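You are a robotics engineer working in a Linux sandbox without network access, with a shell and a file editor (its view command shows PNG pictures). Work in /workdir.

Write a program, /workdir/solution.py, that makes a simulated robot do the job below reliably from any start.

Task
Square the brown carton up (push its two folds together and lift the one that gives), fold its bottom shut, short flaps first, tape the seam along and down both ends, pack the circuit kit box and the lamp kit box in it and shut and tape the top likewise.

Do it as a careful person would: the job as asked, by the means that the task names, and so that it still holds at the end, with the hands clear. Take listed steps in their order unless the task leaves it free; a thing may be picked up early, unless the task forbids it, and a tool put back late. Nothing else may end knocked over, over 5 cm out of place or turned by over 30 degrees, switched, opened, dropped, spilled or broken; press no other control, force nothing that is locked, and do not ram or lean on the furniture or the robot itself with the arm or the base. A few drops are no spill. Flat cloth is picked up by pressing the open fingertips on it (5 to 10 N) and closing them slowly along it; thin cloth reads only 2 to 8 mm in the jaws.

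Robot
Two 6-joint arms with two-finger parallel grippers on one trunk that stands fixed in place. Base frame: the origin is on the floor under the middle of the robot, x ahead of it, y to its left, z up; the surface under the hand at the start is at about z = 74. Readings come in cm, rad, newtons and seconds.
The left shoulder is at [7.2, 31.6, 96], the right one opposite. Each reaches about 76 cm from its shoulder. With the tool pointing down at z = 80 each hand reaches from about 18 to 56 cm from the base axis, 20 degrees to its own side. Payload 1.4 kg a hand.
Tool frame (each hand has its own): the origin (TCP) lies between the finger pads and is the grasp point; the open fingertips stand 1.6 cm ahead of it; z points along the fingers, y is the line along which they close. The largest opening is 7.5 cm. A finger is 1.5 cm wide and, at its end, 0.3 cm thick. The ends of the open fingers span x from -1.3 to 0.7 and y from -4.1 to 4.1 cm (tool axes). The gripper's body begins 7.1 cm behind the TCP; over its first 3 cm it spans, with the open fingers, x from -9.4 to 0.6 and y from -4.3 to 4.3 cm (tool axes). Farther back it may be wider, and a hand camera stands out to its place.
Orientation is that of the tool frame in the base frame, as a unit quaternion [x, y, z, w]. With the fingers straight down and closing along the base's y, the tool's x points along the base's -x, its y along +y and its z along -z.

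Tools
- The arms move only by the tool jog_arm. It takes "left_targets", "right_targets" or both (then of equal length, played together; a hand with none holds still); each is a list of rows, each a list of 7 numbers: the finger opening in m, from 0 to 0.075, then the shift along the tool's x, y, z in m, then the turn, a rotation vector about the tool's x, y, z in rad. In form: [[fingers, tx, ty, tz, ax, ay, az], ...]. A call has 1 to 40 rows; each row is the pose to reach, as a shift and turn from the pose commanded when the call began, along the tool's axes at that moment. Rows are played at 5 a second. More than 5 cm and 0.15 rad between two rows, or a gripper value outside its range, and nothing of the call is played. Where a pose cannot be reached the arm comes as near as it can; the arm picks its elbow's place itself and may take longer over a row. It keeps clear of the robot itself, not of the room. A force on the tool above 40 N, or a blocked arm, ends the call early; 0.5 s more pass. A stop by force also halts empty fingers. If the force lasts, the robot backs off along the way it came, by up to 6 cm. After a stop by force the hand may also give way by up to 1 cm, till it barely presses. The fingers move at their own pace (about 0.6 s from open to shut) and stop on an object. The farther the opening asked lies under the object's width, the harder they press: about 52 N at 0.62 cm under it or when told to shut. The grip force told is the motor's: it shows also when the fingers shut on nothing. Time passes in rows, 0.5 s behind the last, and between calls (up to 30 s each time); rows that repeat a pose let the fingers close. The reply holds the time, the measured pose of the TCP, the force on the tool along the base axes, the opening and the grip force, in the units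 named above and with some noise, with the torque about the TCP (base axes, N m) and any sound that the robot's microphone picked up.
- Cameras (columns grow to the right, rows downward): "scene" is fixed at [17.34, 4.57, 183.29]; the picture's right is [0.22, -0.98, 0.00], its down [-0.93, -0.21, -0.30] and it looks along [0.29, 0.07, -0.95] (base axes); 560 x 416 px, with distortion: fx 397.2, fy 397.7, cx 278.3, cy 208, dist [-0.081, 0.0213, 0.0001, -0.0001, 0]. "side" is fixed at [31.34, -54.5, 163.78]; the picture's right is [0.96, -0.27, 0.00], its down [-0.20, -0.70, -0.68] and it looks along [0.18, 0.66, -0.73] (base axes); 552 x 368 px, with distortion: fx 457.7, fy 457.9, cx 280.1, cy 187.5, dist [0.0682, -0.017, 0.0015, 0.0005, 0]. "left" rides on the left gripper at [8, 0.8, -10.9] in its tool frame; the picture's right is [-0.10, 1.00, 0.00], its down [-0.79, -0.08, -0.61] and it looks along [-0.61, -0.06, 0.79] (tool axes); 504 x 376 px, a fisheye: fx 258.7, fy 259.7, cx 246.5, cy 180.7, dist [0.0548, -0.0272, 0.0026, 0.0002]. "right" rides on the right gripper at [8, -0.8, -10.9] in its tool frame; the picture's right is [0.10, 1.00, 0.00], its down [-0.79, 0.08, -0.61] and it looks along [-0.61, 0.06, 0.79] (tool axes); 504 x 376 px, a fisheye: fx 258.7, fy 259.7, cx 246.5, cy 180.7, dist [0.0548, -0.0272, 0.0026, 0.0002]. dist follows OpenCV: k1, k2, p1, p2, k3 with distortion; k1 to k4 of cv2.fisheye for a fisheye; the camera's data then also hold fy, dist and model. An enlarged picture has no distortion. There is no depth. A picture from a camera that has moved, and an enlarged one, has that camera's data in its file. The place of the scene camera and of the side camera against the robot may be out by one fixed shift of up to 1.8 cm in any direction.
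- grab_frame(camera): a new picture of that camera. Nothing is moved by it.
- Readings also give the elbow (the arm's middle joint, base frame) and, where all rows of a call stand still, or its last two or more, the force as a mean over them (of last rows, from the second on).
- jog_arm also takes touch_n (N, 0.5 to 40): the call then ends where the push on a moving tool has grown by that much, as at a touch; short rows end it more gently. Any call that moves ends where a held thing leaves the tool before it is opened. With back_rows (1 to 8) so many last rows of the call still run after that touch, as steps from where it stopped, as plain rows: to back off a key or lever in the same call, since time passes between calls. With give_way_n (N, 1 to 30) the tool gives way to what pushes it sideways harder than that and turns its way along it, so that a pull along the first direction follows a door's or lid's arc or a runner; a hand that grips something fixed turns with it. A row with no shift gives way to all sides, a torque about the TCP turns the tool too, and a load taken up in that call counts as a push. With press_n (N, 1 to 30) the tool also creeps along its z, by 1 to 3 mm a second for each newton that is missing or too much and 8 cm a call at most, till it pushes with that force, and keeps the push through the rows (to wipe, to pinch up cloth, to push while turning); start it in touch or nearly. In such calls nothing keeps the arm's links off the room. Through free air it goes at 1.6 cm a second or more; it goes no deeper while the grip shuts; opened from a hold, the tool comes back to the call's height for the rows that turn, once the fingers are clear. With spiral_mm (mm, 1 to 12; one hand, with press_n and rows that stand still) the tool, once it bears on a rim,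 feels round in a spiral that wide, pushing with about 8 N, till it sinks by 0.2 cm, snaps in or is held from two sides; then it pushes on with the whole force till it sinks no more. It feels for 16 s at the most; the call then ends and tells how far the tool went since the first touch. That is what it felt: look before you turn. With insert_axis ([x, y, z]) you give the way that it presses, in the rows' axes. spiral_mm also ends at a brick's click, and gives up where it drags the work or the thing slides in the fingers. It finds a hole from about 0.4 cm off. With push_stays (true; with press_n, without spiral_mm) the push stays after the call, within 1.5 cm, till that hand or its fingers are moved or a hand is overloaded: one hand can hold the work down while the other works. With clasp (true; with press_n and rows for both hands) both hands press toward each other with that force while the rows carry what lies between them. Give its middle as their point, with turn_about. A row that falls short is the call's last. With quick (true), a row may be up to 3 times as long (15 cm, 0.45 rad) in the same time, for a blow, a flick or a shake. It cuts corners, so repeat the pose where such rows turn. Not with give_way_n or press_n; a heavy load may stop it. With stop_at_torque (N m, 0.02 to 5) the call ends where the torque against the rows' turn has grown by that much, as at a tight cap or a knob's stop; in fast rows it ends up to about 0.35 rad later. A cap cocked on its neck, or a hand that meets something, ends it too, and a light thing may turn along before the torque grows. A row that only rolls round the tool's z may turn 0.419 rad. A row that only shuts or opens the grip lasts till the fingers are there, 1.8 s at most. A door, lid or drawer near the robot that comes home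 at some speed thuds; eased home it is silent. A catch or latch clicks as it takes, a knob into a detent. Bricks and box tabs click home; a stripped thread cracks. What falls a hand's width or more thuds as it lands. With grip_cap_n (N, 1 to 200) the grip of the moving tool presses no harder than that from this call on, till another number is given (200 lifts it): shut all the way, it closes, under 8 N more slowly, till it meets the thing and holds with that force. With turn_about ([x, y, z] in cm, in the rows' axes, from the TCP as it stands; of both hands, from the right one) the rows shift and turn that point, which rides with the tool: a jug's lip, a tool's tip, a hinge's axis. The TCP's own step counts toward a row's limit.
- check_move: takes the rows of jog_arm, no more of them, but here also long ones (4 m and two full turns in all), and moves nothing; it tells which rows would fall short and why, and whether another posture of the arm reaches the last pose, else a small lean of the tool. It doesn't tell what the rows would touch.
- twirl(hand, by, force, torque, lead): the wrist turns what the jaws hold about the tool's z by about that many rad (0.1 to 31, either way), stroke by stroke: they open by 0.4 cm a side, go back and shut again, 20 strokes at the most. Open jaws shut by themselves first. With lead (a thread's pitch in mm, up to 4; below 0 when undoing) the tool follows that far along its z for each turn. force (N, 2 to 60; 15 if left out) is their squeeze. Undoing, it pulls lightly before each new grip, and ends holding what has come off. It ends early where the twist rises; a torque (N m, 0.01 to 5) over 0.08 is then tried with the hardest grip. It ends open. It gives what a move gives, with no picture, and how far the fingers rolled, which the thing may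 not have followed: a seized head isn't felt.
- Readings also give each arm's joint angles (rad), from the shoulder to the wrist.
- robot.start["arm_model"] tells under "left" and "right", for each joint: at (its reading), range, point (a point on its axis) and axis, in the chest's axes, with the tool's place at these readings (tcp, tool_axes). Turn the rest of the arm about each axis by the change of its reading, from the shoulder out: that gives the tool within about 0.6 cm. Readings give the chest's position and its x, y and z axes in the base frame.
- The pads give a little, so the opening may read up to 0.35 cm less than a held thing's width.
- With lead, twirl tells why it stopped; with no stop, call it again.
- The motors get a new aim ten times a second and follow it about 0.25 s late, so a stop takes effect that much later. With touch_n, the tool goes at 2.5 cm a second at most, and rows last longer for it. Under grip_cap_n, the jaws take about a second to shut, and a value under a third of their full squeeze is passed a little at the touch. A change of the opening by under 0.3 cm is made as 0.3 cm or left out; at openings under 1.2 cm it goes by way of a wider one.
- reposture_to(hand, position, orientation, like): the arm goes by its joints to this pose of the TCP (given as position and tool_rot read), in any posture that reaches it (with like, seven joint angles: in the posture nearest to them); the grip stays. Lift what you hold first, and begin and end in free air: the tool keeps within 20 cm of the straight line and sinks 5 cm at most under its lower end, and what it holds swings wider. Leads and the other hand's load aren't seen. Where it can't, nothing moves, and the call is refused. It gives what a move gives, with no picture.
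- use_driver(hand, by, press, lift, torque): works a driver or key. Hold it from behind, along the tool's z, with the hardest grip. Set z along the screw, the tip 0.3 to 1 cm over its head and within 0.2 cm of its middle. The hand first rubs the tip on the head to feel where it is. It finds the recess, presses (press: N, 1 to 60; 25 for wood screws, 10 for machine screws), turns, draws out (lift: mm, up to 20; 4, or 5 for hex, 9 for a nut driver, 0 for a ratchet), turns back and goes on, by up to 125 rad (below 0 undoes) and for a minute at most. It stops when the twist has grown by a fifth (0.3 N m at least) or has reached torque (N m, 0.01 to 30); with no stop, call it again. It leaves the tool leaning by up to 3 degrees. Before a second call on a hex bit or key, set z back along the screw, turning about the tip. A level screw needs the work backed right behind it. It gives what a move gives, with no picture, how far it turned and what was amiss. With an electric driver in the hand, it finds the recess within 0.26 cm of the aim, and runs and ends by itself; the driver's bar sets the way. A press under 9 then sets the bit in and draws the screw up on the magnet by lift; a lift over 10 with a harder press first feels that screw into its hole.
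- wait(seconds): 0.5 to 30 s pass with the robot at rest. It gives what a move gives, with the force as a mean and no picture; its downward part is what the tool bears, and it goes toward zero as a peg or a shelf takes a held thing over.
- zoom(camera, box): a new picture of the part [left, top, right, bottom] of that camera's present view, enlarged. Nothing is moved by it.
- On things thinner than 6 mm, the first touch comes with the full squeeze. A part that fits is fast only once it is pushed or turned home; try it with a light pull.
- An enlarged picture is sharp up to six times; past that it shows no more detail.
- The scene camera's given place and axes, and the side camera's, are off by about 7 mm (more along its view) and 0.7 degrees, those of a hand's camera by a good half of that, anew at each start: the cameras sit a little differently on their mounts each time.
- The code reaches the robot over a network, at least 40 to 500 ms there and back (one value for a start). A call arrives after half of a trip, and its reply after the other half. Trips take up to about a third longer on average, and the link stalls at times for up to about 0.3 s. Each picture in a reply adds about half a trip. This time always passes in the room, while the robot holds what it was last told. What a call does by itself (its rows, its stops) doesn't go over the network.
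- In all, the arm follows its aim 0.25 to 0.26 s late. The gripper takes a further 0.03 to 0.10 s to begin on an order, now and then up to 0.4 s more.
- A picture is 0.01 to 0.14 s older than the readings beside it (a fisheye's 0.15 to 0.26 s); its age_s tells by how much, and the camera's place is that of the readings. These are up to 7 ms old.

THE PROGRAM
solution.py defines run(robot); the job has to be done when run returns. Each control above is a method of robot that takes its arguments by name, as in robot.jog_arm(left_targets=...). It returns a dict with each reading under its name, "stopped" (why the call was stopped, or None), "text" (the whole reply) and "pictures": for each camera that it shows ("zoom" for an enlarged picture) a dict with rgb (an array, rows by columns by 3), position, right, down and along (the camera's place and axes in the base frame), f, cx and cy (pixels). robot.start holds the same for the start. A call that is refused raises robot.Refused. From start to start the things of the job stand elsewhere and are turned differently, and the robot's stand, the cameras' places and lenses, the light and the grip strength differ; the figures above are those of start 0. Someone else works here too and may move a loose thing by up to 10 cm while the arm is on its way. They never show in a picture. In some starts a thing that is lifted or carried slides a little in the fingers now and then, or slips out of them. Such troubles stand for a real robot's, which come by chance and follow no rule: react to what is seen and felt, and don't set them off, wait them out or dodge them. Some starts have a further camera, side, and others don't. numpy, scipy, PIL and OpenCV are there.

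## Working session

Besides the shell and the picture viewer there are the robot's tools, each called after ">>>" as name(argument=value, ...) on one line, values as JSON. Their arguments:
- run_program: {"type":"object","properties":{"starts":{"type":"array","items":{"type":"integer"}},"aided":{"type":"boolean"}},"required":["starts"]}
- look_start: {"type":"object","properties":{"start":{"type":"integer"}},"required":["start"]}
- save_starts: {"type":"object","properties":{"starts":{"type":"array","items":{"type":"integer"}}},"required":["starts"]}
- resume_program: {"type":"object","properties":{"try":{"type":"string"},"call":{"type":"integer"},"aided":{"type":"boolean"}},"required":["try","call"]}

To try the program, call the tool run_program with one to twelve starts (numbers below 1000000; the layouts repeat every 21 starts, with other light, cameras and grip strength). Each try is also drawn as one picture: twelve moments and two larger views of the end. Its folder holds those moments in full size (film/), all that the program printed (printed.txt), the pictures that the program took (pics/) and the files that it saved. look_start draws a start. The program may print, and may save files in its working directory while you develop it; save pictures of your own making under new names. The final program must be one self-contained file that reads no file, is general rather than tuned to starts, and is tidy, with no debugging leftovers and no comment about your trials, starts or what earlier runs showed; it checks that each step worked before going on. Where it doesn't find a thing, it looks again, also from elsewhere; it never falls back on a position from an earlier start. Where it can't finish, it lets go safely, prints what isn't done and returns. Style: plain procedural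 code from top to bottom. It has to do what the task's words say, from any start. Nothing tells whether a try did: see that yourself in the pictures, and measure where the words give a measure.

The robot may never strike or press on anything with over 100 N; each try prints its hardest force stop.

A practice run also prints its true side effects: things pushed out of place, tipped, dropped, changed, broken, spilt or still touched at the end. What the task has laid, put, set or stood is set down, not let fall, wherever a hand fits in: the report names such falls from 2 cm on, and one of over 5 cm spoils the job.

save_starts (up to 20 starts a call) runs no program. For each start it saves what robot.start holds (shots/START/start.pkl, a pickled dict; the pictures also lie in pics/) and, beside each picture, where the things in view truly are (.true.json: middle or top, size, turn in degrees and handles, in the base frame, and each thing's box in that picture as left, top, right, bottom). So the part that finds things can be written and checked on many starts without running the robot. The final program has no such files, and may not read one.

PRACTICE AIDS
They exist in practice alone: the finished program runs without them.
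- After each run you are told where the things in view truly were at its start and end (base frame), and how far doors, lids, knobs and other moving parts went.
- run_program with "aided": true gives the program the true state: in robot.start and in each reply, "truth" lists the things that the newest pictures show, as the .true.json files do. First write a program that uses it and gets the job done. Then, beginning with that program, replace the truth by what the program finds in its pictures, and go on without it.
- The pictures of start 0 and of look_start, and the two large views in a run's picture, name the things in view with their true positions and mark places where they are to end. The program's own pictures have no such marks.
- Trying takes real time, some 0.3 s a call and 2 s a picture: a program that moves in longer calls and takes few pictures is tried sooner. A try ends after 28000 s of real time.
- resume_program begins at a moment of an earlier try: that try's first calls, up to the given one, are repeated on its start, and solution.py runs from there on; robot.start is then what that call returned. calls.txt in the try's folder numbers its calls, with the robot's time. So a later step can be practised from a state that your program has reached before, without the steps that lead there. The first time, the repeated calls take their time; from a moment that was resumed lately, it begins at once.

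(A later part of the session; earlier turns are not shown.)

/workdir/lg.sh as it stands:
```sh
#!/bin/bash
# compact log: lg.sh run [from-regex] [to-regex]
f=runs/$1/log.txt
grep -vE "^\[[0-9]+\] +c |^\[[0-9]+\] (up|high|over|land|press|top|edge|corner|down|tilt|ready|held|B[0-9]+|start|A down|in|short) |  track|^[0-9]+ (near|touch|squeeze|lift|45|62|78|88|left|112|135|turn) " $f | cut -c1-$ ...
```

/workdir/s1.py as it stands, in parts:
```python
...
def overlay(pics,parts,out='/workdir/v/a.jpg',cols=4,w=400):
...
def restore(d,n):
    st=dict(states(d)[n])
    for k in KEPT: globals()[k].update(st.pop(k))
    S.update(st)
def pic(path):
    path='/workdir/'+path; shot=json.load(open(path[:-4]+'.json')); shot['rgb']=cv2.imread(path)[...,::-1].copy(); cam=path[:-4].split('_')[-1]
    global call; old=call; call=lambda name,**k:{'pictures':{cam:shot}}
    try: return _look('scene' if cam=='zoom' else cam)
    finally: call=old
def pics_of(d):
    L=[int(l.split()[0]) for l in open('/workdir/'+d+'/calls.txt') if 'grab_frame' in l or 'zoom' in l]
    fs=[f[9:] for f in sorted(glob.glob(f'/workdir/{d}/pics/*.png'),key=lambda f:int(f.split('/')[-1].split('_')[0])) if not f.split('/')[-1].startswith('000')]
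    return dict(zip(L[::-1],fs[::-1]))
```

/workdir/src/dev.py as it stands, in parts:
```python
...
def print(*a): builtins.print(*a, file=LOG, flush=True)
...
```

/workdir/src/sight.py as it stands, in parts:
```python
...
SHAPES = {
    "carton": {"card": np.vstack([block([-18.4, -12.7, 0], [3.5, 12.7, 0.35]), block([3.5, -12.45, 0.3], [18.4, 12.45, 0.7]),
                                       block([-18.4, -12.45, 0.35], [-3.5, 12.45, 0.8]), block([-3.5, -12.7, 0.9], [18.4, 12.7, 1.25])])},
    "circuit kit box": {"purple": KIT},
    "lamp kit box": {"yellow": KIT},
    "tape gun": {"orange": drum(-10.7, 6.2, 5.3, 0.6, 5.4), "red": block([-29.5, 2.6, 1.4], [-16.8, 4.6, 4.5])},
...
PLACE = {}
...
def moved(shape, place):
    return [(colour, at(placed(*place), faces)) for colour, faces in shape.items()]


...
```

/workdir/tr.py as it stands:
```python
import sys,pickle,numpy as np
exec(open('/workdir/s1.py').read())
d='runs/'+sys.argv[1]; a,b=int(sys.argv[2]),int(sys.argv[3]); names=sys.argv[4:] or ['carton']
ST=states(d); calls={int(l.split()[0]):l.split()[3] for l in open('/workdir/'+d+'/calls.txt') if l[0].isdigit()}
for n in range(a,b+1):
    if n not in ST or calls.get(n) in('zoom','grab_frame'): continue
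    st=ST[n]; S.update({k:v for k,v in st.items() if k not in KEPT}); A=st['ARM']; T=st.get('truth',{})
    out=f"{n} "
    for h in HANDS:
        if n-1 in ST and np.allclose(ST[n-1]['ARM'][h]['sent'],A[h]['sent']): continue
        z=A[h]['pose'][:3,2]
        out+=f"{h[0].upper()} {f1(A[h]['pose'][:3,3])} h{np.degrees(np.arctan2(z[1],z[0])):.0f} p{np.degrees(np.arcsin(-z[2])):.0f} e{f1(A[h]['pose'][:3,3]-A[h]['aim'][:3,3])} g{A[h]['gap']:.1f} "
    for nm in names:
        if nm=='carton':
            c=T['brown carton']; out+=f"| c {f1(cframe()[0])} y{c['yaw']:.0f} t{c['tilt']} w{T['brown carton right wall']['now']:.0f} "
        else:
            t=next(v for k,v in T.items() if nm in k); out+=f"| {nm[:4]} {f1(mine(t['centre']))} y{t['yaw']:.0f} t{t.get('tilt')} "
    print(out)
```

```bash
cd /workdir; cat runs/093_start8/log.txt | cut -c1-220; echo; W=170 ./lg.sh 093_start17 | sed -n '/==== .* tape the bottom/,$p' | head -70
```

```text
==== [0] find the things
[39] calibrated -0.6,0.7,-0.5,-1.2,0.7,-0.1 -0.5,0.3,-0.0,-1.3,1.1,1.3 55.3,12.1,-24.7 44.3,34.7,-5.6 50.8,45.3,-23.3 67.6,-27.4,-6.2
==== [39] square the carton up
square at 55.3,12.2,-24.7 -> 46.0,6.0,-79.0 margin 8
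shift circuit kit box left 44.3,34.7,-5.6 -> 54.0,54.0,-23.4 margin 12 h 8.5 p 85
  locate ['purple'] 5.00,5.00,15.00 0.0
  confirm circuit kit box None 0.09,0.31,0.21
[49] gripped L 38.9,35.4,78.0 e-0.0,-0.1,0.1/0 F-4,-0,3 g4.7 
[50] carried L 48.5,56.1,78.9 e-0.4,-0.1,-0.2/1 F0,-1,-5 g4.7 
drag ((-14, 9, 0), (8, -9, 0)) margin 12
83 near L -18.99,-1.83,0.48 R 19.22,-1.80,0.89 d 38.21 F -7,-4,7 2,5,2
84 touch L -18.41,-1.75,0.39 R 19.26,-1.83,0.90 d 37.67 F -22,-4,22 13,-0,2
86 squeeze L -18.09,-1.82,0.47 R 18.64,-2.00,0.97 d 36.73 F -33,-6,20 31,-0,2
[86]  c 45.9,3.9,74.7 y-81 t0 wall - 2 b(lrfb) 0 0 0 0 t(lrfb) 0 - 0 0
87 lift L -18.07,-1.79,0.52 R 18.41,-2.15,3.12 d 36.57 F -33,-7,19 31,1,-0
[87]  c 45.9,3.9,75.7 y-81 t0 wall - 10 b(lrfb) 0 0 0 0 t(lrfb) 0 - 0 0
[88] STOP stopped in row 5 (left hand): the force on the tool passed its limit at 41 N (the readings are from after the stop); the commanded pose is now the mea
88 lift L -18.51,-1.57,0.35 R 19.18,-2.18,4.28 d 37.9 F -7,-1,4 5,1,2
[88]  c 45.8,4.1,76.3 y-81 t3 wall - 7 b(lrfb) 0 0 0 0 t(lrfb) 0 - 0 0
[91] ** brown carton moved -28.1,26.0,-76.6 tilt 180
[91] heard thud, thud
resync left 0.6,-0.3,-0.3
resync right -4.2,3.8,11.2
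  locate ['card'] 5.00,5.00,15.00 0.0
  locate ['card'] 5.00,5.00,15.00 0.0
  locate ['card'] 5.00,5.00,15.00 0.0
  locate ['card'] 5.00,5.00,15.00 0.0
Stopped: the carton is not to be seen. Not done: square the carton up, stand it bottom up, fold the bottom shut, tape the bottom, pack the kit boxes, fold the top shut, tape the top.

==== [137] tape the bottom
flaps 44.5,-15.0,-180.9,90.0,90.0 0.09,0.10,0.79,10.00,10.00 0.97
gun pitch 66 margin 10.3
  confirm tape gun 0.00,0.02,0.14 0.26,-0.34,0.22
[151] gripped R 51.5,-41.3,76.9 e-0.0,-0.0,-0.0/0 F-5,2,3 g2.2 
[154]  L 40.0,-14.3,91.7 e-0.0,0.2,-1.7/2 F-0,-2,23 g4.8 
[176]  L 47.1,-12.2,91.7 e-0.6,0.0,-1.2/3 F-3,4,23 g0.0 
[187] heard snap
flaps 45.0,-15.3,-179.7,49.2,45.7 0.10,0.08,0.64,8.35,9.11 0.97
  tape r 0.22,0.22,0.21,0.21,0.21,0.21,0.20,0.20,0.20,-0.00,0.00 b 0.53,0.52,0.48,0.48,0.46,0.44,0.42,0.41,0.38,-0.01,-0.00
  tape r -0.01,0.00,0.23,0.23,0.22 b -0.01,0.00,0.62,0.63,0.62
  tape r -0.01,0.00,0.17,0.21,0.21 b -0.01,-0.00,0.43,0.55,0.55
[206] strayed tape gun 71
flaps 45.1,-15.3,-179.7,90.0,90.0 0.11,0.08,0.72,10.00,10.00 0.97
gun pitch 66 margin 4.3
  confirm tape gun -0.00,0.03,0.19 0.28,-0.10,0.09
[220] gripped R 52.9,-41.1,76.7 e-0.0,0.0,-0.2/0 F4,-2,5 g2.2 
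[225]  L 40.3,-15.0,91.9 e-0.3,0.1,-1.5/2 F-1,1,22 g4.8 
[247]  L 47.6,-12.4,91.8 e-0.5,0.1,-1.0/2 F-2,2,23 g0.0 
[257] heard snap
flaps 45.5,-15.4,-179.0,50.2,45.8 0.10,0.09,0.74,8.42,9.11 0.98
  tape r 0.22,0.22,0.22,0.21,0.21,0.20,0.20,0.20,0.20,0.19,0.19 b 0.53,0.52,0.49,0.48,0.46,0.44,0.41,0.41,0.38,0.36,0.34
  tape r 0.24,0.23,0.23,0.23,0.22 b 0.66,0.63,0.60,0.59,0.57
==== [272] pack the kit boxes
[273] strayed tape gun 59
flaps 47.3,-15.2,-181.0,0.5,0.1 0.09,0.10,0.62,1.07,6.51 0.95
fold at 44.0,0.0,-95.0 margin 12.0
slide (-1, 60) margin 12
flaps 44.2,-0.1,-95.4,-2.3,-1.3 0.87,0.13,0.74,6.76,6.76 0.92
flaps 44.3,-0.2,-95.7,-1.9,-1.7 0.87,0.14,0.76,6.75,6.76 0.95
pack circuit kit box left 78 margin 12 [('l', 88, 5), ('l', 78, 12), ('l', 68, 12), ('r', 78, 8), ('r', 68, 12)]
  confirm circuit kit box None -0.26,0.20,-2.36
[313] gripped L 46.2,28.9,77.9 e0.2,-0.1,-0.0/0 F-5,-0,0 g4.7 
carry 10 margin 12
  locate ['card'] 0.09,0.09,0.69 0.62
[322] let go L 47.9,-2.8,78.4 e0.1,0.0,0.0/1 F2,-2,3 g6.2 
flaps 45.0,-0.2,-95.2,-2.1,-1.2 0.87,0.12,0.66,6.79,6.79 0.93
flaps 45.1,-0.2,-95.2,-1.8,-1.6 0.87,0.12,0.65,6.78,6.78 0.93
  inside circuit kit box 257 -7.0,8.5,1.0,6.0
flaps 45.1,-0.2,-95.2,-2.1,-1.3 0.86,0.12,0.65,6.74,6.74 0.89
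flaps 45.0,-0.2,-95.2,-2.1,-1.3 0.86,0.12,0.65,6.73,6.73 0.91
pack lamp kit box left 68 margin -5 [('l', 78, 9), ('l', 68, 12), ('r', 78, 6), ('r', 68, 12)]
shift lamp kit box left 60.6,30.5,-33.2 -> 57.0,30.0,-25.0 margin 18 h 2.5 p 55
  confirm lamp kit box -0.00,-0.01,0.05 None
[341] gripped L 60.5,30.5,77.8 e-0.0,0.0,-0.1/0 F6,1,4 g4.7 
[342] carried L 56.9,30.0,79.3 e-0.1,-0.0,0.2/1 F1,1,1 g4.7 
flaps 45.1,-0.3,-95.3,-1.8,-1.6 0.87,0.13,0.66,6.77,6.77 0.95
flaps 45.1,-0.2,-95.2,-1.7,-1.6 0.87,0.12,0.65,6.78,6.78 0.93
pack lamp kit box left 68 margin 12 [('l', 78, 9), ('l', 68, 12), ('r', 78, 6), ('r', 68, 12)]
  confirm lamp kit box None 0.16,0.32,-0.73
[360] gripped L 59.8,28.9,77.4 e-0.1,0.0,-0.5/0 F-8,0,-0 g4.7 
carry 20 margin 12
[369] let go L 42.2,-4.2,78.3 e0.1,-0.3,0.0/1 F6,-4,8 g6.0 
flaps 45.2,0.0,-94.5,-2.3,-1.1 0.85,0.16,0.67,6.64,6.64 0.74
  locate ['card'] 0.10,0.10,0.70 0.51
flaps 45.2,0.3,-94.5,-2.0,-1.3 0.86,0.11,0.61,6.73,6.72 0.67
  locate ['card'] 0.11,0.11,0.72 0.5
  locate ['card'] 0.11,0.11,0.69 0.54
[377] find carton took 3 calls 45.2,0.1,-96.4 -> 45.3,-0.1,-95.7
  inside lamp kit box 310 -6.5,8.5,-4.5,0.0
fold at 45.3,-0.1,-95.7 margin 12.0
==== [378] fold the top shut
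flaps 45.3,-0.1,-94.7,-1.1,-2.3 0.83,0.12,0.63,6.43,6.44 0.64
  locate ['card'] 0.12,0.08,0.71 0.57
flaps 45.2,0.3,-94.6,-2.1,-1.3 0.86,0.11,0.61,6.74,6.73 0.68
  locate ['card'] 0.09,0.09,0.60 0.49
  locate ['card'] 0.10,0.08,0.69 0.44
  locate ['card'] 0.10,0.09,0.70 0.45
  locate ['card'] 0.05,0.07,0.34 0.09
Stopped: the carton is not to be seen. Not done: fold the top shut, tape the top.
```

View /workdir/runs/093_start8/film.png

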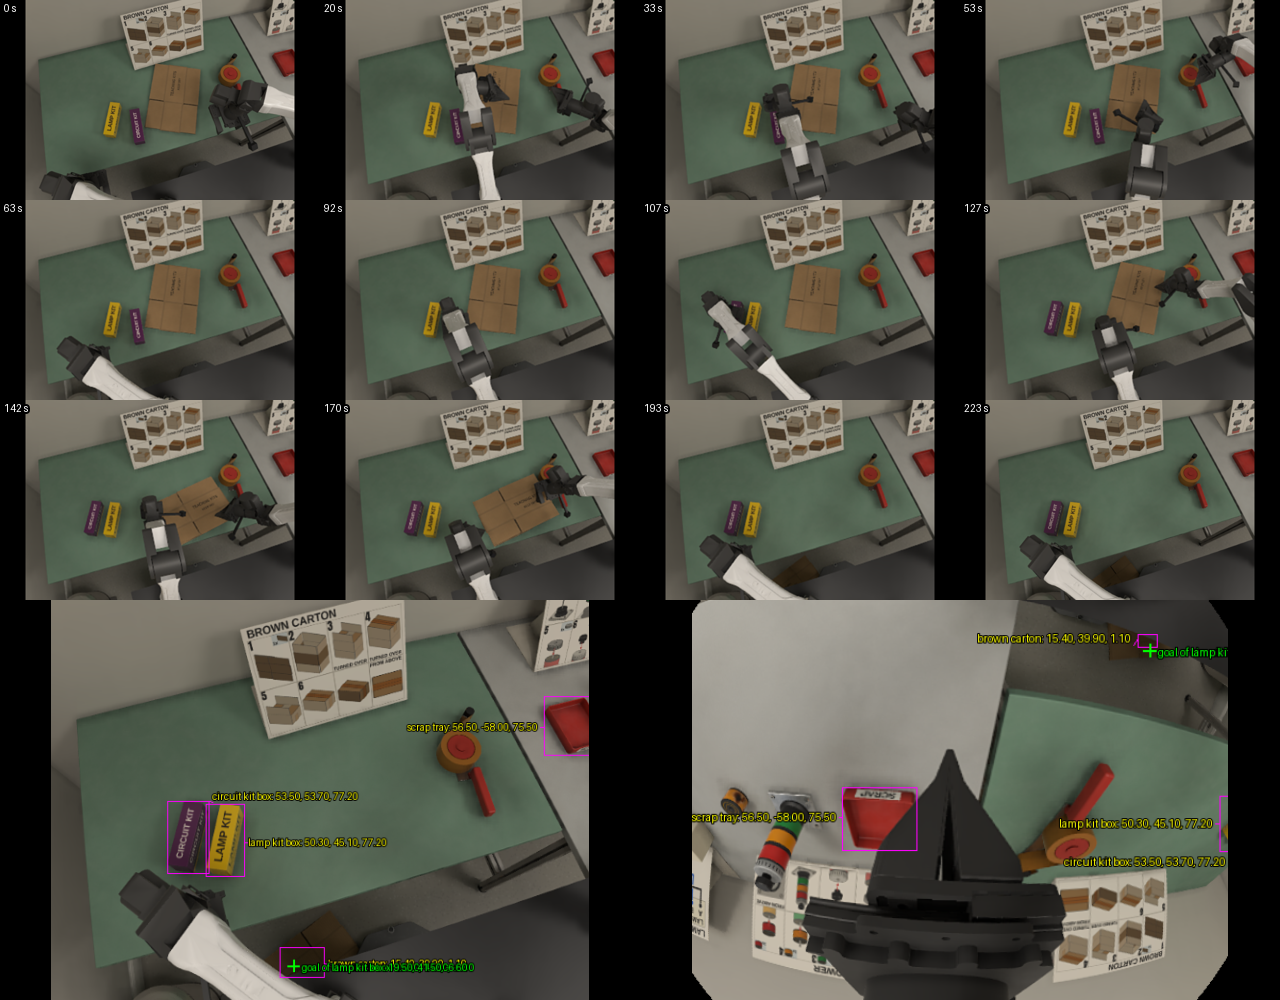

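```bash
cd /workdir; python3 tr.py 093_start8 86 93 carton | cut -c1-200; sed -n 87,93p runs/093_start8/calls.txt | cut -c1-160; for s in 1 3 4 5 10 12 13 15 17 19 20; do echo -n "$s: "; grep -E "^[0-9]+ (near|touch|squeeze|lift) " runs/093_start$s/log.txt | awk '{split($4,l,","); split($6,r,","); printf "%s z%s/%s d%s %s %s | ", substr($2,1,1), l[3], r[3], $8, $10, $11}'; echo; done
```

```text
87 170.1 s jog_arm
88 171.8 s jog_arm
89 178.2 s jog_arm
90 181.1 s jog_arm
91 185.8 s jog_arm
92 186.8 s reposture_to
93 188.1 s reposture_to
1: n z0.51/0.92 d37.92 -3,-1,7 2,-7,0 | t z0.38/0.77 d37.31 -18,-4,20 10,-3,-1 | s z0.63/0.76 d36.09 -30,-1,17 26,-0,-1 | l z0.64/3.37 d36.04 -30,-3,17 26,2,-2 | l z0.63/8.56 d35.83 -31,-2,16 30,4,4 | n z0.55/0.76 d37.9 -1,2,4 5,4,-1 | t z0.04/0.68 d37.45 -13,-1,14 9,-3,-1 | s z0.26/0.84 d36.21 -29,-2,14 26,3,0 | l z0.28/3.55 d36.02 -25,3,12 24,2,1 | l z0.29/8.55 d34.67 -24,3,10 20,2,10 | 
3: n z0.46/0.94 d37.94 -3,0,6 4,-3,-0 | t z0.35/1.10 d37.28 -16,-1,14 11,-5,1 | s z0.49/1.16 d36.27 -28,-2,13 26,3,-1 | l z0.49/3.44 d36.11 -30,-3,14 27,1,-1 | l z0.48/8.59 d34.88 -28,-3,13 23,-1,9 | 
4: n z0.21/1.01 d37.6 -3,4,-1 4,-2,2 | t z-0.11/0.99 d36.91 -5,-6,5 12,-4,2 | s z-0.01/1.13 d35.7 -20,-6,6 24,-2,2 | l z-0.01/3.50 d35.53 -21,-6,5 24,-1,-2 | l z-0.01/8.29 d34.51 -21,-5,7 25,-3,7 | 
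5: n z0.47/0.96 d37.83 -0,-0,2 0,1,-2 | t z-0.11/0.92 d37.26 -11,-2,10 10,-3,1 | s z-0.01/1.13 d36.03 -27,1,10 25,1,1 | l z-0.02/3.46 d35.83 -26,0,11 24,1,-2 | l z-0.01/8.39 d34.7 -26,-1,10 23,-1,9 | 
10: n z0.48/0.82 d37.92 -4,-4,6 2,-2,-1 | t z0.31/0.96 d37.39 -15,-5,17 10,3,-0 | s z0.48/0.93 d36.24 -28,-5,14 25,3,-0 | l z0.47/3.59 d36.03 -28,-4,13 26,2,0 | l z0.47/8.55 d34.73 -27,-3,13 21,-1,9 | 
12: n z0.44/0.85 d37.75 -4,1,4 1,-2,-1 | t z-0.02/0.95 d37.19 -14,2,10 10,-1,1 | s z0.02/1.02 d36.18 -24,-1,11 18,7,-1 | l z0.08/3.33 d35.99 -26,-1,8 24,-0,-3 | l z0.08/8.43 d34.79 -24,-1,8 25,-4,8 | 
13: n z0.39/0.81 d38.02 -2,-5,5 2,2,2 | t z0.28/0.96 d37.34 -17,-4,14 12,-4,1 | s z0.39/0.96 d36.34 -30,-0,13 23,6,-2 | l z0.41/3.48 d36.16 -31,-2,14 27,2,-0 | l z0.41/8.53 d34.9 -28,-2,12 27,0,11 | 
15: n z0.38/0.82 d38.07 -2,1,3 3,-4,-0 | t z0.25/0.86 d37.48 -12,-6,14 12,-2,0 | s z0.35/0.85 d36.37 -30,-3,14 27,-1,1 | l z0.35/3.06 d36.37 -29,-6,11 26,1,-3 | l z0.33/7.96 d35.25 -28,-4,12 26,-2,9 | 
17: n z0.35/0.94 d37.95 -4,5,2 1,-2,-3 | t z0.09/0.97 d37.29 -11,3,8 9,1,0 | s z0.19/1.16 d36.08 -25,1,8 29,-6,2 | l z0.22/3.41 d35.92 -24,3,7 25,-0,-2 | l z0.21/8.24 d34.81 -25,1,7 25,-2,7 | 
19: n z0.52/0.91 d37.98 -1,0,5 2,-2,-1 | t z0.03/0.93 d37.5 -11,-2,12 11,-0,1 | s z0.13/0.94 d36.42 -25,-5,13 25,5,-0 | l z0.17/3.73 d36.14 -25,1,11 24,-0,2 | l z0.14/8.98 d34.63 -23,-3,11 20,2,11 | 
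20: n z0.48/0.77 d37.84 -1,-2,4 -2,4,-2 | t z0.34/1.04 d37.11 -13,-3,13 9,-2,-0 | s z0.86/1.97 d28.05 0,-0,1 -0,-1,-2 | n z0.41/0.75 d37.94 -0,2,3 2,-3,0 | t z-0.17/0.71 d37.33 -13,2,8 10,-5,4 | s z-0.08/0.90 d36.27 -27,-3,9 25,-4,1 | l z-0.09/3.57 d36.06 -26,-5,10 24,4,0 | l z-0.09/8.44 d34.84 -24,-2,8 24,-2,10 | Traceback (most recent call last):
  File "/workdir/tr.py", line 15, in <module>
    c=T['brown carton']; out+=f"| c {f1(cframe()[0])} y{c['yaw']:.0f} t{c['tilt']} w{T['brown carton right wall']['now']:.0f} "
                                                                                     ~^^^^^^^^^^^^^^^^^^^^^^^^^^^
KeyError: 'brown carton right wall'
```

```bash
cd /workdir; cat s1.py; ls runs/093_start17/pics | tail -32 | tr '\n' ' '; grep -h "STOP" runs/0*/log.txt | cut -c1-30 | wc -l; sed -n 88p runs/093_start8/calls.txt; grep -l "measured one" runs/0[0-9][0-9]_*/log.txt runs/0*/printed.txt | head -5
```

```text
import os
_src=''.join(open('/workdir/src/'+f).read() for f in open('/workdir/src/ORDER').read().split()); os.chdir('/tmp'); exec(_src)
import builtins; print=builtins.print
def states(d):
    out={}
    with open('/workdir/'+d+'/states.pkl','rb') as f:
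        while True:
            try: st=pickle.load(f); out[st['n']]=st
            except EOFError: return out
def rechroma(pics):
    for p in pics:
        logs=np.log(cv2.GaussianBlur(p["rgb"].astype(np.float32), (0, 0), 1.0) + 4); p['chroma']=logs[..., ::2] - logs[..., 1:2]
def overlay(pics,parts,out='/workdir/v/a.jpg',cols=4,w=400):
    ims=[]
    for p in pics:
        im=np.clip(p['rgb'][...,::-1]*1.3,0,255).astype(np.uint8).copy()
        for c,f in parts:
            i,n,o,_=outline(p,c,f,10); xy=project(p,dots(f))[i]
            for a,b,d in zip(xy,n,o): cv2.line(im,tuple(a.astype(int)),tuple((a+b*d*4).astype(int)),(255,0,0),2); cv2.circle(im,tuple(a.astype(int)),2,(255,255,255),-1)
        ims.append(cv2.resize(im,(w,w*3//4),interpolation=cv2.INTER_AREA))
    ims+= [ims[0]*0]*(-len(ims)%cols)
    cv2.imwrite(out,np.vstack([np.hstack(ims[i:i+cols]) for i in range(0,len(ims),cols)]))
def true_places(truth):
    c=truth['brown carton']; y=np.radians(c['yaw']); g=truth['red tape gun']
    return np.array([[c['centre'][0]+7.5*np.cos(y),c['centre'][1]+7.5*np.sin(y),c['yaw']]]+[(*truth[n]['centre'][:2],truth[n]['yaw']) for n in ('circuit kit box','lamp kit box')]+[[*at(placed(*g['centre'][:2],g['yaw']),[14.15,-5.2,0])[:2],g['yaw']]])
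import json,glob
def restore(d,n):
    st=dict(states(d)[n])
    for k in KEPT: globals()[k].update(st.pop(k))
    S.update(st)
def pic(path):
    path='/workdir/'+path; shot=json.load(open(path[:-4]+'.json')); shot['rgb']=cv2.imread(path)[...,::-1].copy(); cam=path[:-4].split('_')[-1]
    global call; old=call; call=lambda name,**k:{'pictures':{cam:shot}}
    try: return _look('scene' if cam=='zoom' else cam)
    finally: call=old
def pics_of(d):
    L=[int(l.split()[0]) for l in open('/workdir/'+d+'/calls.txt') if 'grab_frame' in l or 'zoom' in l]
    fs=[f[9:] for f in sorted(glob.glob(f'/workdir/{d}/pics/*.png'),key=lambda f:int(f.split('/')[-1].split('_')[0])) if not f.split('/')[-1].startswith('000')]
    return dict(zip(L[::-1],fs[::-1]))
426_zoom.json 426_zoom.png 427_zoom.json 427_zoom.png 428_zoom.json 428_zoom.png 429_zoom.json 429_zoom.png 430_zoom.json 430_zoom.png 431_zoom.json 431_zoom.png 433_zoom.json 433_zoom.png 434_zoom.json 434_zoom.png 436_left.json 436_left.png 437_right.json 437_right.png 439_left.json 439_left.png 440_right.json 440_right.png 442_left.json 442_left.png 443_right.json 443_right.png 446_zoom.json 446_zoom.png 447_zoom.json 447_zoom.png 45
88 171.8 s jog_arm
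runs/006_start3/log.txt
runs/027_start2/log.txt
runs/028_start2/log.txt
runs/064_start2/log.txt
runs/083_start0/log.txt
```

```bash
cd /workdir; grep -h "measured one" runs/0[0-9][0-9]_*/log.txt runs/0*/printed.txt | awk '{print length($0), $0}' | sort -rn | head -2 | cut -c1-700; cat > t1.py <<'E'
exec(open('/workdir/s1.py').read())
d='runs/093_start17'; P=pics_of(d); ks=[k for k in sorted(P) if 378<=k<=384]; print(ks)
restore(d,381); pics=[pic(P[k]) for k in (380,)]
restore(d,330); p0=pic(P[[k for k in sorted(P) if k>=326][0]])
restore(d,381)
overlay([p0]+pics,moved(SHAPES['carton'],PLACE['carton']),cols=2,w=700)
E
python3 t1.py
```

```text
165 STOP stopped in row 5 (right hand): the force on the tool passed its limit at 41 N (the readings are from after the stop); the commanded pose is now the measured one
134 [104] STOP stopped in row 21 (right hand): the arm was blocked (hand on something outside); the commanded pose is now the measured one
[378, 379, 380, 381, 382, 383, 384]
```

View /workdir/v/a.jpg

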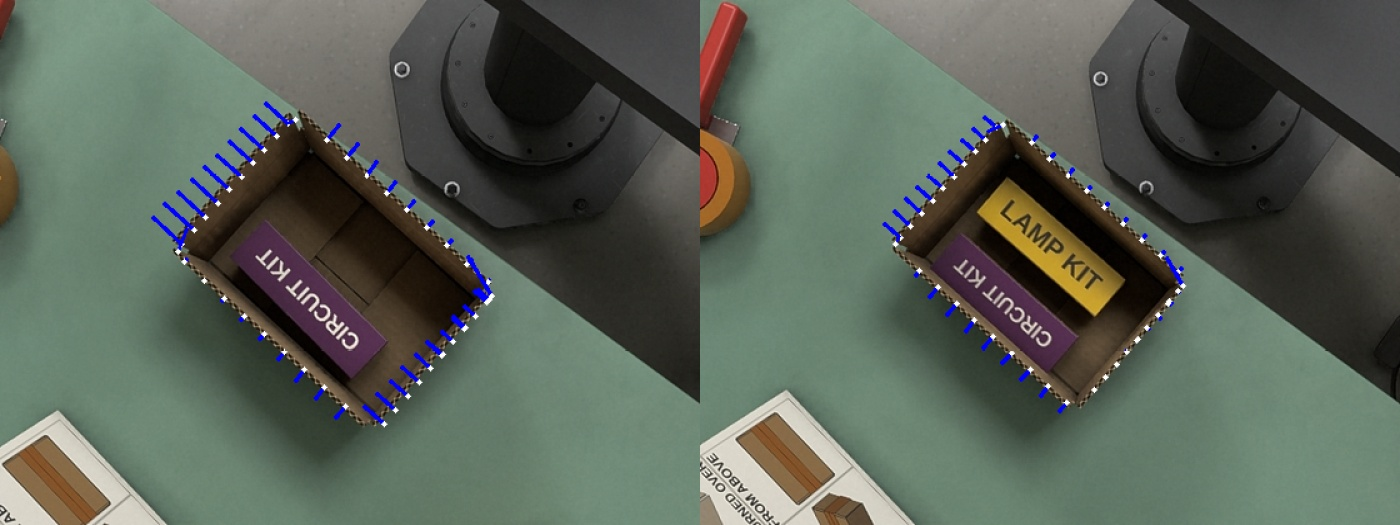

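```bash
cd /workdir; sed -n '/^\[154\]  L/,/^\[187\] heard/p' runs/093_start17/log.txt | cut -c1-140 | grep -v track; echo; sed -n '/fold the top shut/,/^gun pitch/p' runs/093_start1/log.txt | cut -c1-170 | grep -vE "^\[[0-9]+\] short"
```

```text
[154]  L 40.0,-14.3,91.7 e-0.0,0.2,-1.7/2 F-0,-2,23 g4.8 
[155] press 4.0 roller true -12.6,-1.1,-4.6 l17 read -12.3,-0.1,-4.6 l16 F-13,4,-2 dc0.0,0.3 z86.6 y179 
[156] press 7.0 roller true -12.6,-1.1,-4.2 l18 read -12.1,-0.0,-4.2 l16 F-17,2,-5 dc0.0,0.4 z86.6 y179 rip
[157] up roller true -12.4,-1.2,-2.7 l19 read -11.8,-0.1,-2.7 l18 F-17,3,-3 dc0.0,0.4 z86.6 y179 rip
[158] up roller true -12.5,-1.2,-1.6 l21 read -11.8,-0.1,-1.7 l19 F-16,2,-4 dc0.0,0.4 z86.6 y179 rip
[159] up roller true -10.1,-3.1,1.2 l20 read -9.6,-2.1,1.0 l18 F-8,3,3 dc0.0,0.4 z86.6 y179 rip
[161] high roller true -11.6,-1.6,3.4 l24 read -11.5,-0.4,3.4 l24 F-4,1,-4 dc-0.1,0.3 z86.6 y179 
[163] over roller true -10.1,-1.3,2.6 l28 read -10.2,-0.1,2.5 l27 F-8,3,-2 dc-0.0,0.3 z86.6 y179 
[164] land roller true -9.9,-1.0,1.2 l29 read -9.8,0.4,0.7 l28 F-3,2,6 dc-0.0,0.3 z86.6 y179 
[165] press roller true -9.3,-0.8,1.2 l32 read -9.1,0.6,0.8 l30 F4,-3,0 dc-0.0,0.3 z86.6 y179 
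[169] top roller true -3.3,-1.4,1.2 l38 read -3.0,-0.2,0.8 l36 F-4,1,5 dc0.0,0.2 z86.6 y179 rip, rip, rip
[171] top roller true 2.1,-1.2,1.2 l43 read 2.2,-0.1,0.8 l42 F-3,2,5 dc0.0,0.3 z86.6 y179 rip, rip, rip
[173] top roller true 6.6,-0.9,1.3 l46 read 6.9,0.2,0.8 l45 F-2,-0,3 dc0.0,0.3 z86.6 y179 rip, rip
[176] held roller true 6.8,-1.4,1.1 l46 read 7.0,0.2,0.7 l45 F-2,1,3 dc0.1,1.1 z86.6 y179 
[176]  L 47.1,-12.2,91.7 e-0.6,0.0,-1.2/3 F-3,4,23 g0.0 
[177] edge roller true 10.1,-1.8,1.1 l50 read 10.1,0.1,0.7 l49 F-2,-0,4 dc0.1,1.4 z86.6 y179 
[179] corner roller true 13.6,-2.1,1.0 l51 read 13.5,-1.2,0.9 l51 F-2,-0,-2 dc0.0,0.4 z86.6 y179 
[181] corner roller true 13.2,-0.9,-2.3 l55 read 13.3,-0.1,-2.7 l54 F1,1,-2 dc0.0,0.4 z86.6 y179 
[182] press -4.0 roller true 12.5,-1.1,-2.4 l54 read 12.3,-0.1,-2.5 l54 F3,1,-4 dc0.0,0.4 z86.6 y179 
[183] press -7.0 roller true 12.6,-0.8,-2.4 l54 read 12.2,0.2,-2.3 l54 F4,-3,-6 dc0.0,0.4 z86.6 y179 snap, rip
[184] down roller true 12.5,-1.3,-3.5 l54 read 11.9,-0.1,-3.5 l54 F6,-1,-2 dc-0.2,0.4 z86.6 y179 
[185] down roller true 12.5,-1.2,-5.0 l50 read 11.9,-0.0,-5.0 l51 F8,-1,-5 dc-0.2,0.4 z86.6 y179 
[186] tilt roller true 12.6,-1.2,-5.0 l45 read 11.8,-0.2,-4.9 l45 F7,0,-6 dc-0.2,0.4 z86.6 y179 
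[187] heard snap

==== [307] fold the top shut
flaps 41.8,-3.6,-94.1,-1.6,3.7 0.09,0.10,0.57,1.10,2.17 0.76
[309]  c 41.7,-4.1,79.2 y85 t90 wall - 89 b(lrfb) - - - - t(lrfb) 0 - - -
[312]  c 41.7,-4.1,79.2 y85 t90 wall - 89 b(lrfb) - - - - t(lrfb) 36 - - -
[313]  c 41.7,-4.1,79.2 y85 t90 wall - 89 b(lrfb) - - - - t(lrfb) 79 - - -
[314]  c 41.7,-4.1,79.2 y85 t90 wall - 89 b(lrfb) - - - - t(lrfb) 102 - - -
[318] down L 41.5,2.6,85.9 e-0.4,-0.4,-0.2/2 F-0,-0,-1 g0.0 R 50.0,-10.5,87.6 e-0.0,0.0,0.1/1 F-1,0,5 g7.5 
[318]  c 41.7,-4.0,79.2 y85 t90 wall - 89 b(lrfb) - - - - t(lrfb) 89 - - -
[319] pinched L 41.5,2.6,85.9 e-0.4,-0.4,-0.2/2 F2,-0,-2 g0.0 R 47.4,-10.3,85.9 e0.1,0.0,-0.1/1 F2,-1,3 g0.3 
[319]  c 41.9,-4.1,79.2 y86 t90 wall - 89 b(lrfb) - - - - t(lrfb) 86 - - -
tape at 43.1,-10.3,-168.0,48.0 margin 5.4
[326] swung R 37.9,-17.6,85.7 e-0.0,0.1,-0.1/1 F-0,-1,1 g0.3 
[326]  c 42.7,-10.7,79.2 y10 t90 wall 89 89 b(lrfb) 90 90 90 90 t(lrfb) 87 88 -1 53
flaps 42.5,-10.8,-170.3,29.8,0.0 0.10,0.08,0.59,4.48,10.00 0.95
[328]  c 42.5,-11.2,79.2 y9 t90 wall 89 89 b(lrfb) 90 90 90 90 t(lrfb) 82 87 -1 28
[331] start L 37.9,-1.8,83.0 e-0.1,0.0,0.0/0 F-3,3,2 g7.0 R 40.8,-20.9,90.8 e-0.0,0.3,0.1/1 F-1,-1,2 g5.8 
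[331]  c 42.5,-11.2,79.2 y9 t90 wall 89 89 b(lrfb) 90 90 90 90 t(lrfb) 82 87 -1 28
[332] A half L 38.0,-1.7,82.9 e-0.0,0.1,-0.0/0 F-3,4,2 g7.0 R 40.4,-17.9,88.6 e0.1,0.1,0.0/1 F-1,-4,6 g5.8 
[332]  c 42.5,-11.0,79.2 y10 t90 wall 88 88 b(lrfb) 90 90 90 90 t(lrfb) 86 88 -1 52
[333] A down L 38.0,-1.7,82.9 e0.0,0.1,-0.0/0 F-2,4,2 g7.0 R 40.1,-17.1,85.6 e-0.0,-0.1,-0.2/1 F2,0,8 g5.9 
[333]  c 42.5,-11.0,79.2 y10 t90 wall 88 88 b(lrfb) 90 90 90 90 t(lrfb) 89 89 -1 82
[336] B10 L 37.8,-3.1,91.3 e0.2,-0.2,0.3/1 F-1,3,2 g0.0 R 40.0,-16.9,85.5 e-0.1,0.1,-0.3/1 F-1,-1,6 g5.9 
[338] B25 L 38.0,-4.0,90.1 e0.1,0.3,-0.5/2 F-5,10,3 g0.0 R 40.0,-17.0,85.5 e-0.1,0.0,-0.3/1 F0,-1,5 g5.9 
[340] B40 L 38.3,-5.9,90.5 e0.2,-0.3,0.4/1 F-1,8,2 g0.0 R 40.0,-17.3,85.3 e-0.2,-0.2,-0.5/1 F2,-0,6 g5.9 
[342] B55 L 38.5,-7.1,89.6 e0.2,-0.4,0.5/1 F2,3,8 g0.0 R 40.0,-17.3,85.2 e-0.2,-0.2,-0.6/1 F1,-2,6 g5.9 
[344] B70 L 38.5,-7.8,88.3 e0.1,-0.4,0.3/1 F4,-0,6 g0.0 R 40.0,-17.4,85.2 e-0.1,-0.3,-0.6/2 F2,0,5 g5.9 
[346] B88 L 38.4,-8.0,86.5 e-0.1,-0.2,0.0/1 F1,-1,7 g0.0 R 40.0,-17.4,85.2 e-0.2,-0.3,-0.6/2 F1,1,4 g5.9 
[346]  c 42.5,-11.4,79.2 y10 t90 wall 88 88 b(lrfb) 90 90 90 90 t(lrfb) 90 90 82 89
flaps 42.3,-11.0,-168.8,49.4,48.9 0.08,0.06,0.50,5.02,6.19 0.97
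[348]  c 42.5,-11.4,79.2 y10 t90 wall 88 88 b(lrfb) 90 90 90 90 t(lrfb) 88 88 41 51
==== [348] tape the top
[353] held L 37.9,-11.6,85.7 e0.0,0.0,-0.7/0 F0,-2,10 g4.8 
flaps 42.4,-10.9,-169.0,90.0,90.0 0.10,0.07,0.57,10.00,10.00 0.98
[354]  c 42.5,-11.4,79.2 y10 t90 wall 88 88 b(lrfb) 90 90 90 90 t(lrfb) 90 90 90 90
gun pitch 51 margin 3.8
```

```bash
cd /workdir; sed -n '/tape the top/,$p' runs/093_start1/log.txt | cut -c1-150 | grep -v "track" | head -64; echo; grep -A14 "tape the bottom" runs/093_start1/log.txt | cut -c1-150 | head -8
```

```text
==== [348] tape the top
[353] held L 37.9,-11.6,85.7 e0.0,0.0,-0.7/0 F0,-2,10 g4.8 
flaps 42.4,-10.9,-169.0,90.0,90.0 0.10,0.07,0.57,10.00,10.00 0.98
[354]  c 42.5,-11.4,79.2 y10 t90 wall 88 88 b(lrfb) 90 90 90 90 t(lrfb) 90 90 90 90
gun pitch 51 margin 3.8
  confirm tape gun -0.05,-0.01,-0.09 0.09,0.20,0.70
[361] gripped R 55.2,-48.1,77.0 e0.2,-0.0,0.1/1 F-2,0,4 g2.2 
[364] ready roller true -13.6,-3.6,-3.9 l17 read -13.6,-0.1,-4.0 l17 F-1,-0,-2 dc0.0,0.5 z79.2 y10 
[364]  L 37.6,-11.4,84.8 e-0.2,0.1,-1.5/1 F1,-2,24 g4.8 
[365] press 4.0 roller true -12.5,-3.5,-4.2 l17 read -12.2,-0.2,-4.4 l16 F0,-2,-7 dc0.0,0.5 z79.2 y10 
[366] press 7.0 roller true -12.3,-3.7,-4.1 l18 read -11.8,-0.2,-4.2 l16 F-15,1,-5 dc0.0,0.5 z79.2 y10 
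[367] press 9.0 roller true -12.5,-3.5,-3.9 l19 read -11.5,-0.0,-4.1 l17 F-16,1,-4 dc0.0,0.5 z79.2 y10 
[368] press 11.0 roller true -12.6,-3.2,-3.7 l20 read -11.3,-0.0,-4.0 l16 F-17,1,-4 dc0.0,0.5 z79.2 y10 
[369] press 13.0 roller true -12.5,-3.4,-3.8 l21 read -10.7,-0.0,-4.1 l16 F-18,2,-4 dc0.0,0.5 z79.2 y10 
[370] up roller true -12.3,-3.3,-2.7 l21 read -10.6,-0.1,-2.9 l17 F-18,2,-4 dc0.0,0.5 z79.2 y10 
[371] up roller true -12.1,-3.3,-1.6 l23 read -10.0,-0.1,-1.9 l18 F-18,0,-4 dc0.3,0.5 z79.2 y10 
[372] up roller true -8.9,-5.7,0.8 l20 read -7.5,-2.5,0.4 l17 F-8,2,3 dc0.3,0.5 z79.2 y10 
[374] high roller true -12.4,-3.4,3.2 l27 read -11.4,-0.1,3.1 l26 F1,-1,-7 dc0.8,0.4 z79.2 y11 
[378] over roller true -10.4,-3.5,2.8 l28 read -10.5,0.2,2.6 l27 F-9,2,-3 dc-0.1,0.5 z79.2 y11 
[379] land roller true -9.7,-2.9,1.0 l28 read -9.5,0.7,0.5 l27 F-4,1,4 dc-0.1,0.5 z79.2 y11 
[380] press roller true -9.1,-3.0,0.9 l31 read -9.1,0.7,0.5 l30 F-7,2,4 dc-0.1,0.5 z79.2 y11 
[384] top roller true -2.7,-3.5,0.9 l36 read -2.2,-0.2,0.4 l35 F-4,1,2 dc0.0,0.4 z79.2 y11 
[386] top roller true 1.7,-3.2,0.9 l43 read 2.1,0.2,0.3 l42 F-3,2,2 dc0.0,0.4 z79.2 y11 
[388] top roller true 6.4,-3.0,0.9 l46 read 6.7,0.3,0.2 l45 F-4,1,2 dc0.1,0.4 z79.2 y11 
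[391] held roller true 6.5,-3.0,0.9 l46 read 6.8,0.2,0.3 l45 F-2,1,1 dc0.1,0.4 z79.2 y11 
[391]  L 43.2,-7.2,84.3 e-0.9,0.5,-1.4/2 F-2,4,23 g0.0 
[392] edge roller true 9.8,-2.7,1.0 l50 read 10.1,0.4,0.2 l48 F-1,-3,-1 dc0.1,0.4 z79.2 y11 
[396] corner roller true 13.0,-3.3,2.6 l54 read 13.0,-0.5,1.8 l53 F0,-1,-5 dc0.1,0.4 z79.2 y11 
[398] corner roller true 12.8,-3.0,-1.7 l56 read 12.8,0.0,-2.4 l54 F1,-1,-1 dc0.1,0.4 z79.2 y11 
[399] press -4.0 roller true 12.6,-2.9,-2.1 l54 read 12.5,0.2,-2.5 l54 F3,-0,-4 dc0.1,0.4 z79.2 y11 
[400] press -7.0 roller true 12.6,-3.0,-2.1 l54 read 12.2,0.3,-2.5 l54 F5,-3,-7 dc0.1,0.4 z79.2 y11 
[401] press -9.0 roller true 12.6,-3.3,-2.1 l54 read 12.1,0.1,-2.4 l55 F5,2,-1 dc0.1,0.4 z79.2 y11 
[402] press -11.0 roller true 12.7,-3.2,-2.2 l53 read 12.0,0.1,-2.5 l54 F6,2,-1 dc0.1,0.4 z79.2 y11 
[403] press -13.0 roller true 12.5,-3.1,-2.2 l54 read 11.7,0.1,-2.4 l55 F6,2,-5 dc-0.1,0.4 z79.2 y11 
[404] down roller true 12.6,-3.6,-3.4 l52 read 11.8,-0.5,-3.5 l53 F7,1,0 dc-0.1,0.4 z79.2 y11 
[405] down roller true 12.6,-3.8,-4.6 l49 read 11.8,-0.4,-4.7 l51 F9,-1,-2 dc-0.1,0.5 z79.2 y11 
[406] tilt roller true 12.7,-3.7,-4.8 l44 read 11.9,-0.5,-5.0 l45 F10,-1,-5 dc-0.1,0.5 z79.2 y11 
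[407] tilt roller true 12.7,-3.9,-4.6 l39 read 12.1,-0.4,-4.9 l40 F8,-1,-6 dc-0.2,0.5 z79.2 y11 
[408] tilt roller true 13.2,-3.8,-4.7 l33 read 12.3,-0.4,-4.9 l34 F10,-4,-5 dc-0.2,0.5 z79.2 y11 
[409] tilt roller true 13.4,-3.1,-5.1 l29 read 12.2,0.5,-5.3 l30 F10,-3,-4 dc-0.4,0.6 z79.2 y12 
flaps 45.6,-13.7,-147.5,90.0,90.0 0.08,0.08,0.61,10.00,10.00 0.98
[421]  c 45.7,-14.2,79.2 y32 t90 wall - 89 b(lrfb) 90 - - - t(lrfb) 88 - 53 33
  tape r 0.00,0.00,-0.00,0.00,0.02,0.01,0.00,-0.01,-0.00,-0.01,-0.00 b 0.02,0.01,-0.00,-0.01,0.00,0.03,0.00,-0.02,-0.01,-0.01,-0.00
tape at 43.1,-10.3,-168.0,48.0 margin 5.4
line up 45.6,-13.7,-147.5 margin -26 12
flaps 42.9,-10.3,-167.5,43.9,51.9 0.09,0.07,0.58,9.03,8.05 0.92
[437]  c 43.0,-10.7,79.2 y12 t90 wall - 89 b(lrfb) 90 - - - t(lrfb) 88 - - 33
[441] held L 38.5,-11.0,85.6 e-0.0,-0.0,-0.7/0 F-2,5,9 g4.8 
flaps 43.0,-10.2,-167.9,90.0,90.0 0.11,0.08,0.60,10.00,10.00 0.97
[442]  c 43.0,-10.6,79.2 y12 t90 wall 89 89 b(lrfb) 90 90 90 90 t(lrfb) 90 90 90 90
gun pitch 48 margin 5.5
  confirm tape gun 0.02,0.05,0.18 0.24,0.26,0.79
[450] gripped R 57.0,-48.3,76.9 e0.3,-0.0,0.0/1 F-4,1,3 g2.2 
[453] ready roller true -13.3,-0.6,-3.4 l17 read -13.5,-0.2,-3.9 l17 F13,-3,-7 dc0.1,0.4 z79.2 y12 
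[453]  L 38.1,-10.8,84.8 e-0.4,0.2,-1.5/1 F-1,1,23 g4.8 
[454] press 4.0 roller true -12.8,-0.6,-4.0 l18 read -12.3,-0.1,-4.5 l16 F-15,2,-3 dc0.1,0.4 z79.2 y12 
[455] press 7.0 roller true -12.6,-0.5,-3.6 l18 read -12.0,-0.1,-4.1 l17 F-17,2,-4 dc0.1,0.4 z79.2 y12 rip
[456] up roller true -12.5,-0.5,-2.3 l20 read -11.7,-0.2,-2.8 l17 F-16,3,-3 dc0.1,0.4 z79.2 y12 
[457] up roller true -12.4,-0.6,-1.3 l21 read -11.7,-0.2,-1.8 l19 F-18,1,-3 dc0.1,0.4 z79.2 y12 rip
[458] up roller true -7.8,-2.7,1.0 l16 read -7.2,-2.5,0.4 l14 F-8,3,3 dc0.1,0.4 z79.2 y12 rip
[460] high roller true -11.8,-0.6,3.5 l26 read -11.7,0.0,3.0 l24 F-8,2,-2 dc-0.1,0.4 z79.2 y12 
[462] over roller true -10.1,-0.5,2.9 l28 read -10.1,0.2,2.3 l27 F-8,2,-2 dc-0.1,0.4 z79.2 y12 
[463] land roller true -9.2,0.3,0.9 l28 read -9.2,0.9,0.1 l26 F-5,2,4 dc-0.1,0.4 z79.2 y12 rip
[464] press roller true -8.9,0.1,0.9 l31 read -8.9,0.6,0.1 l29 F-6,1,4 dc-0.1,0.4 z79.2 y12 rip

==== [166] tape the bottom
[171] held L 36.9,-14.4,93.0 e0.1,-0.1,-0.5/1 F1,-2,11 g4.8 
flaps 41.3,-14.9,-180.0,90.0,90.0 0.10,0.08,0.63,10.00,10.00 0.98
[172]  c 41.4,-15.4,86.6 y180 t90 wall 89 89 b(lrfb) 90 90 90 90 t(lrfb) 0 -0 1 2
gun pitch 66 margin 12.0
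  locate ['orange', 'red'] 0.09,0.17,0.41 0.41
  confirm tape gun -0.05,-0.06,-0.05 None
[179] gripped R 54.7,-48.4,76.8 e0.0,-0.3,-0.1/0 F6,-2,3 g2.2 
```

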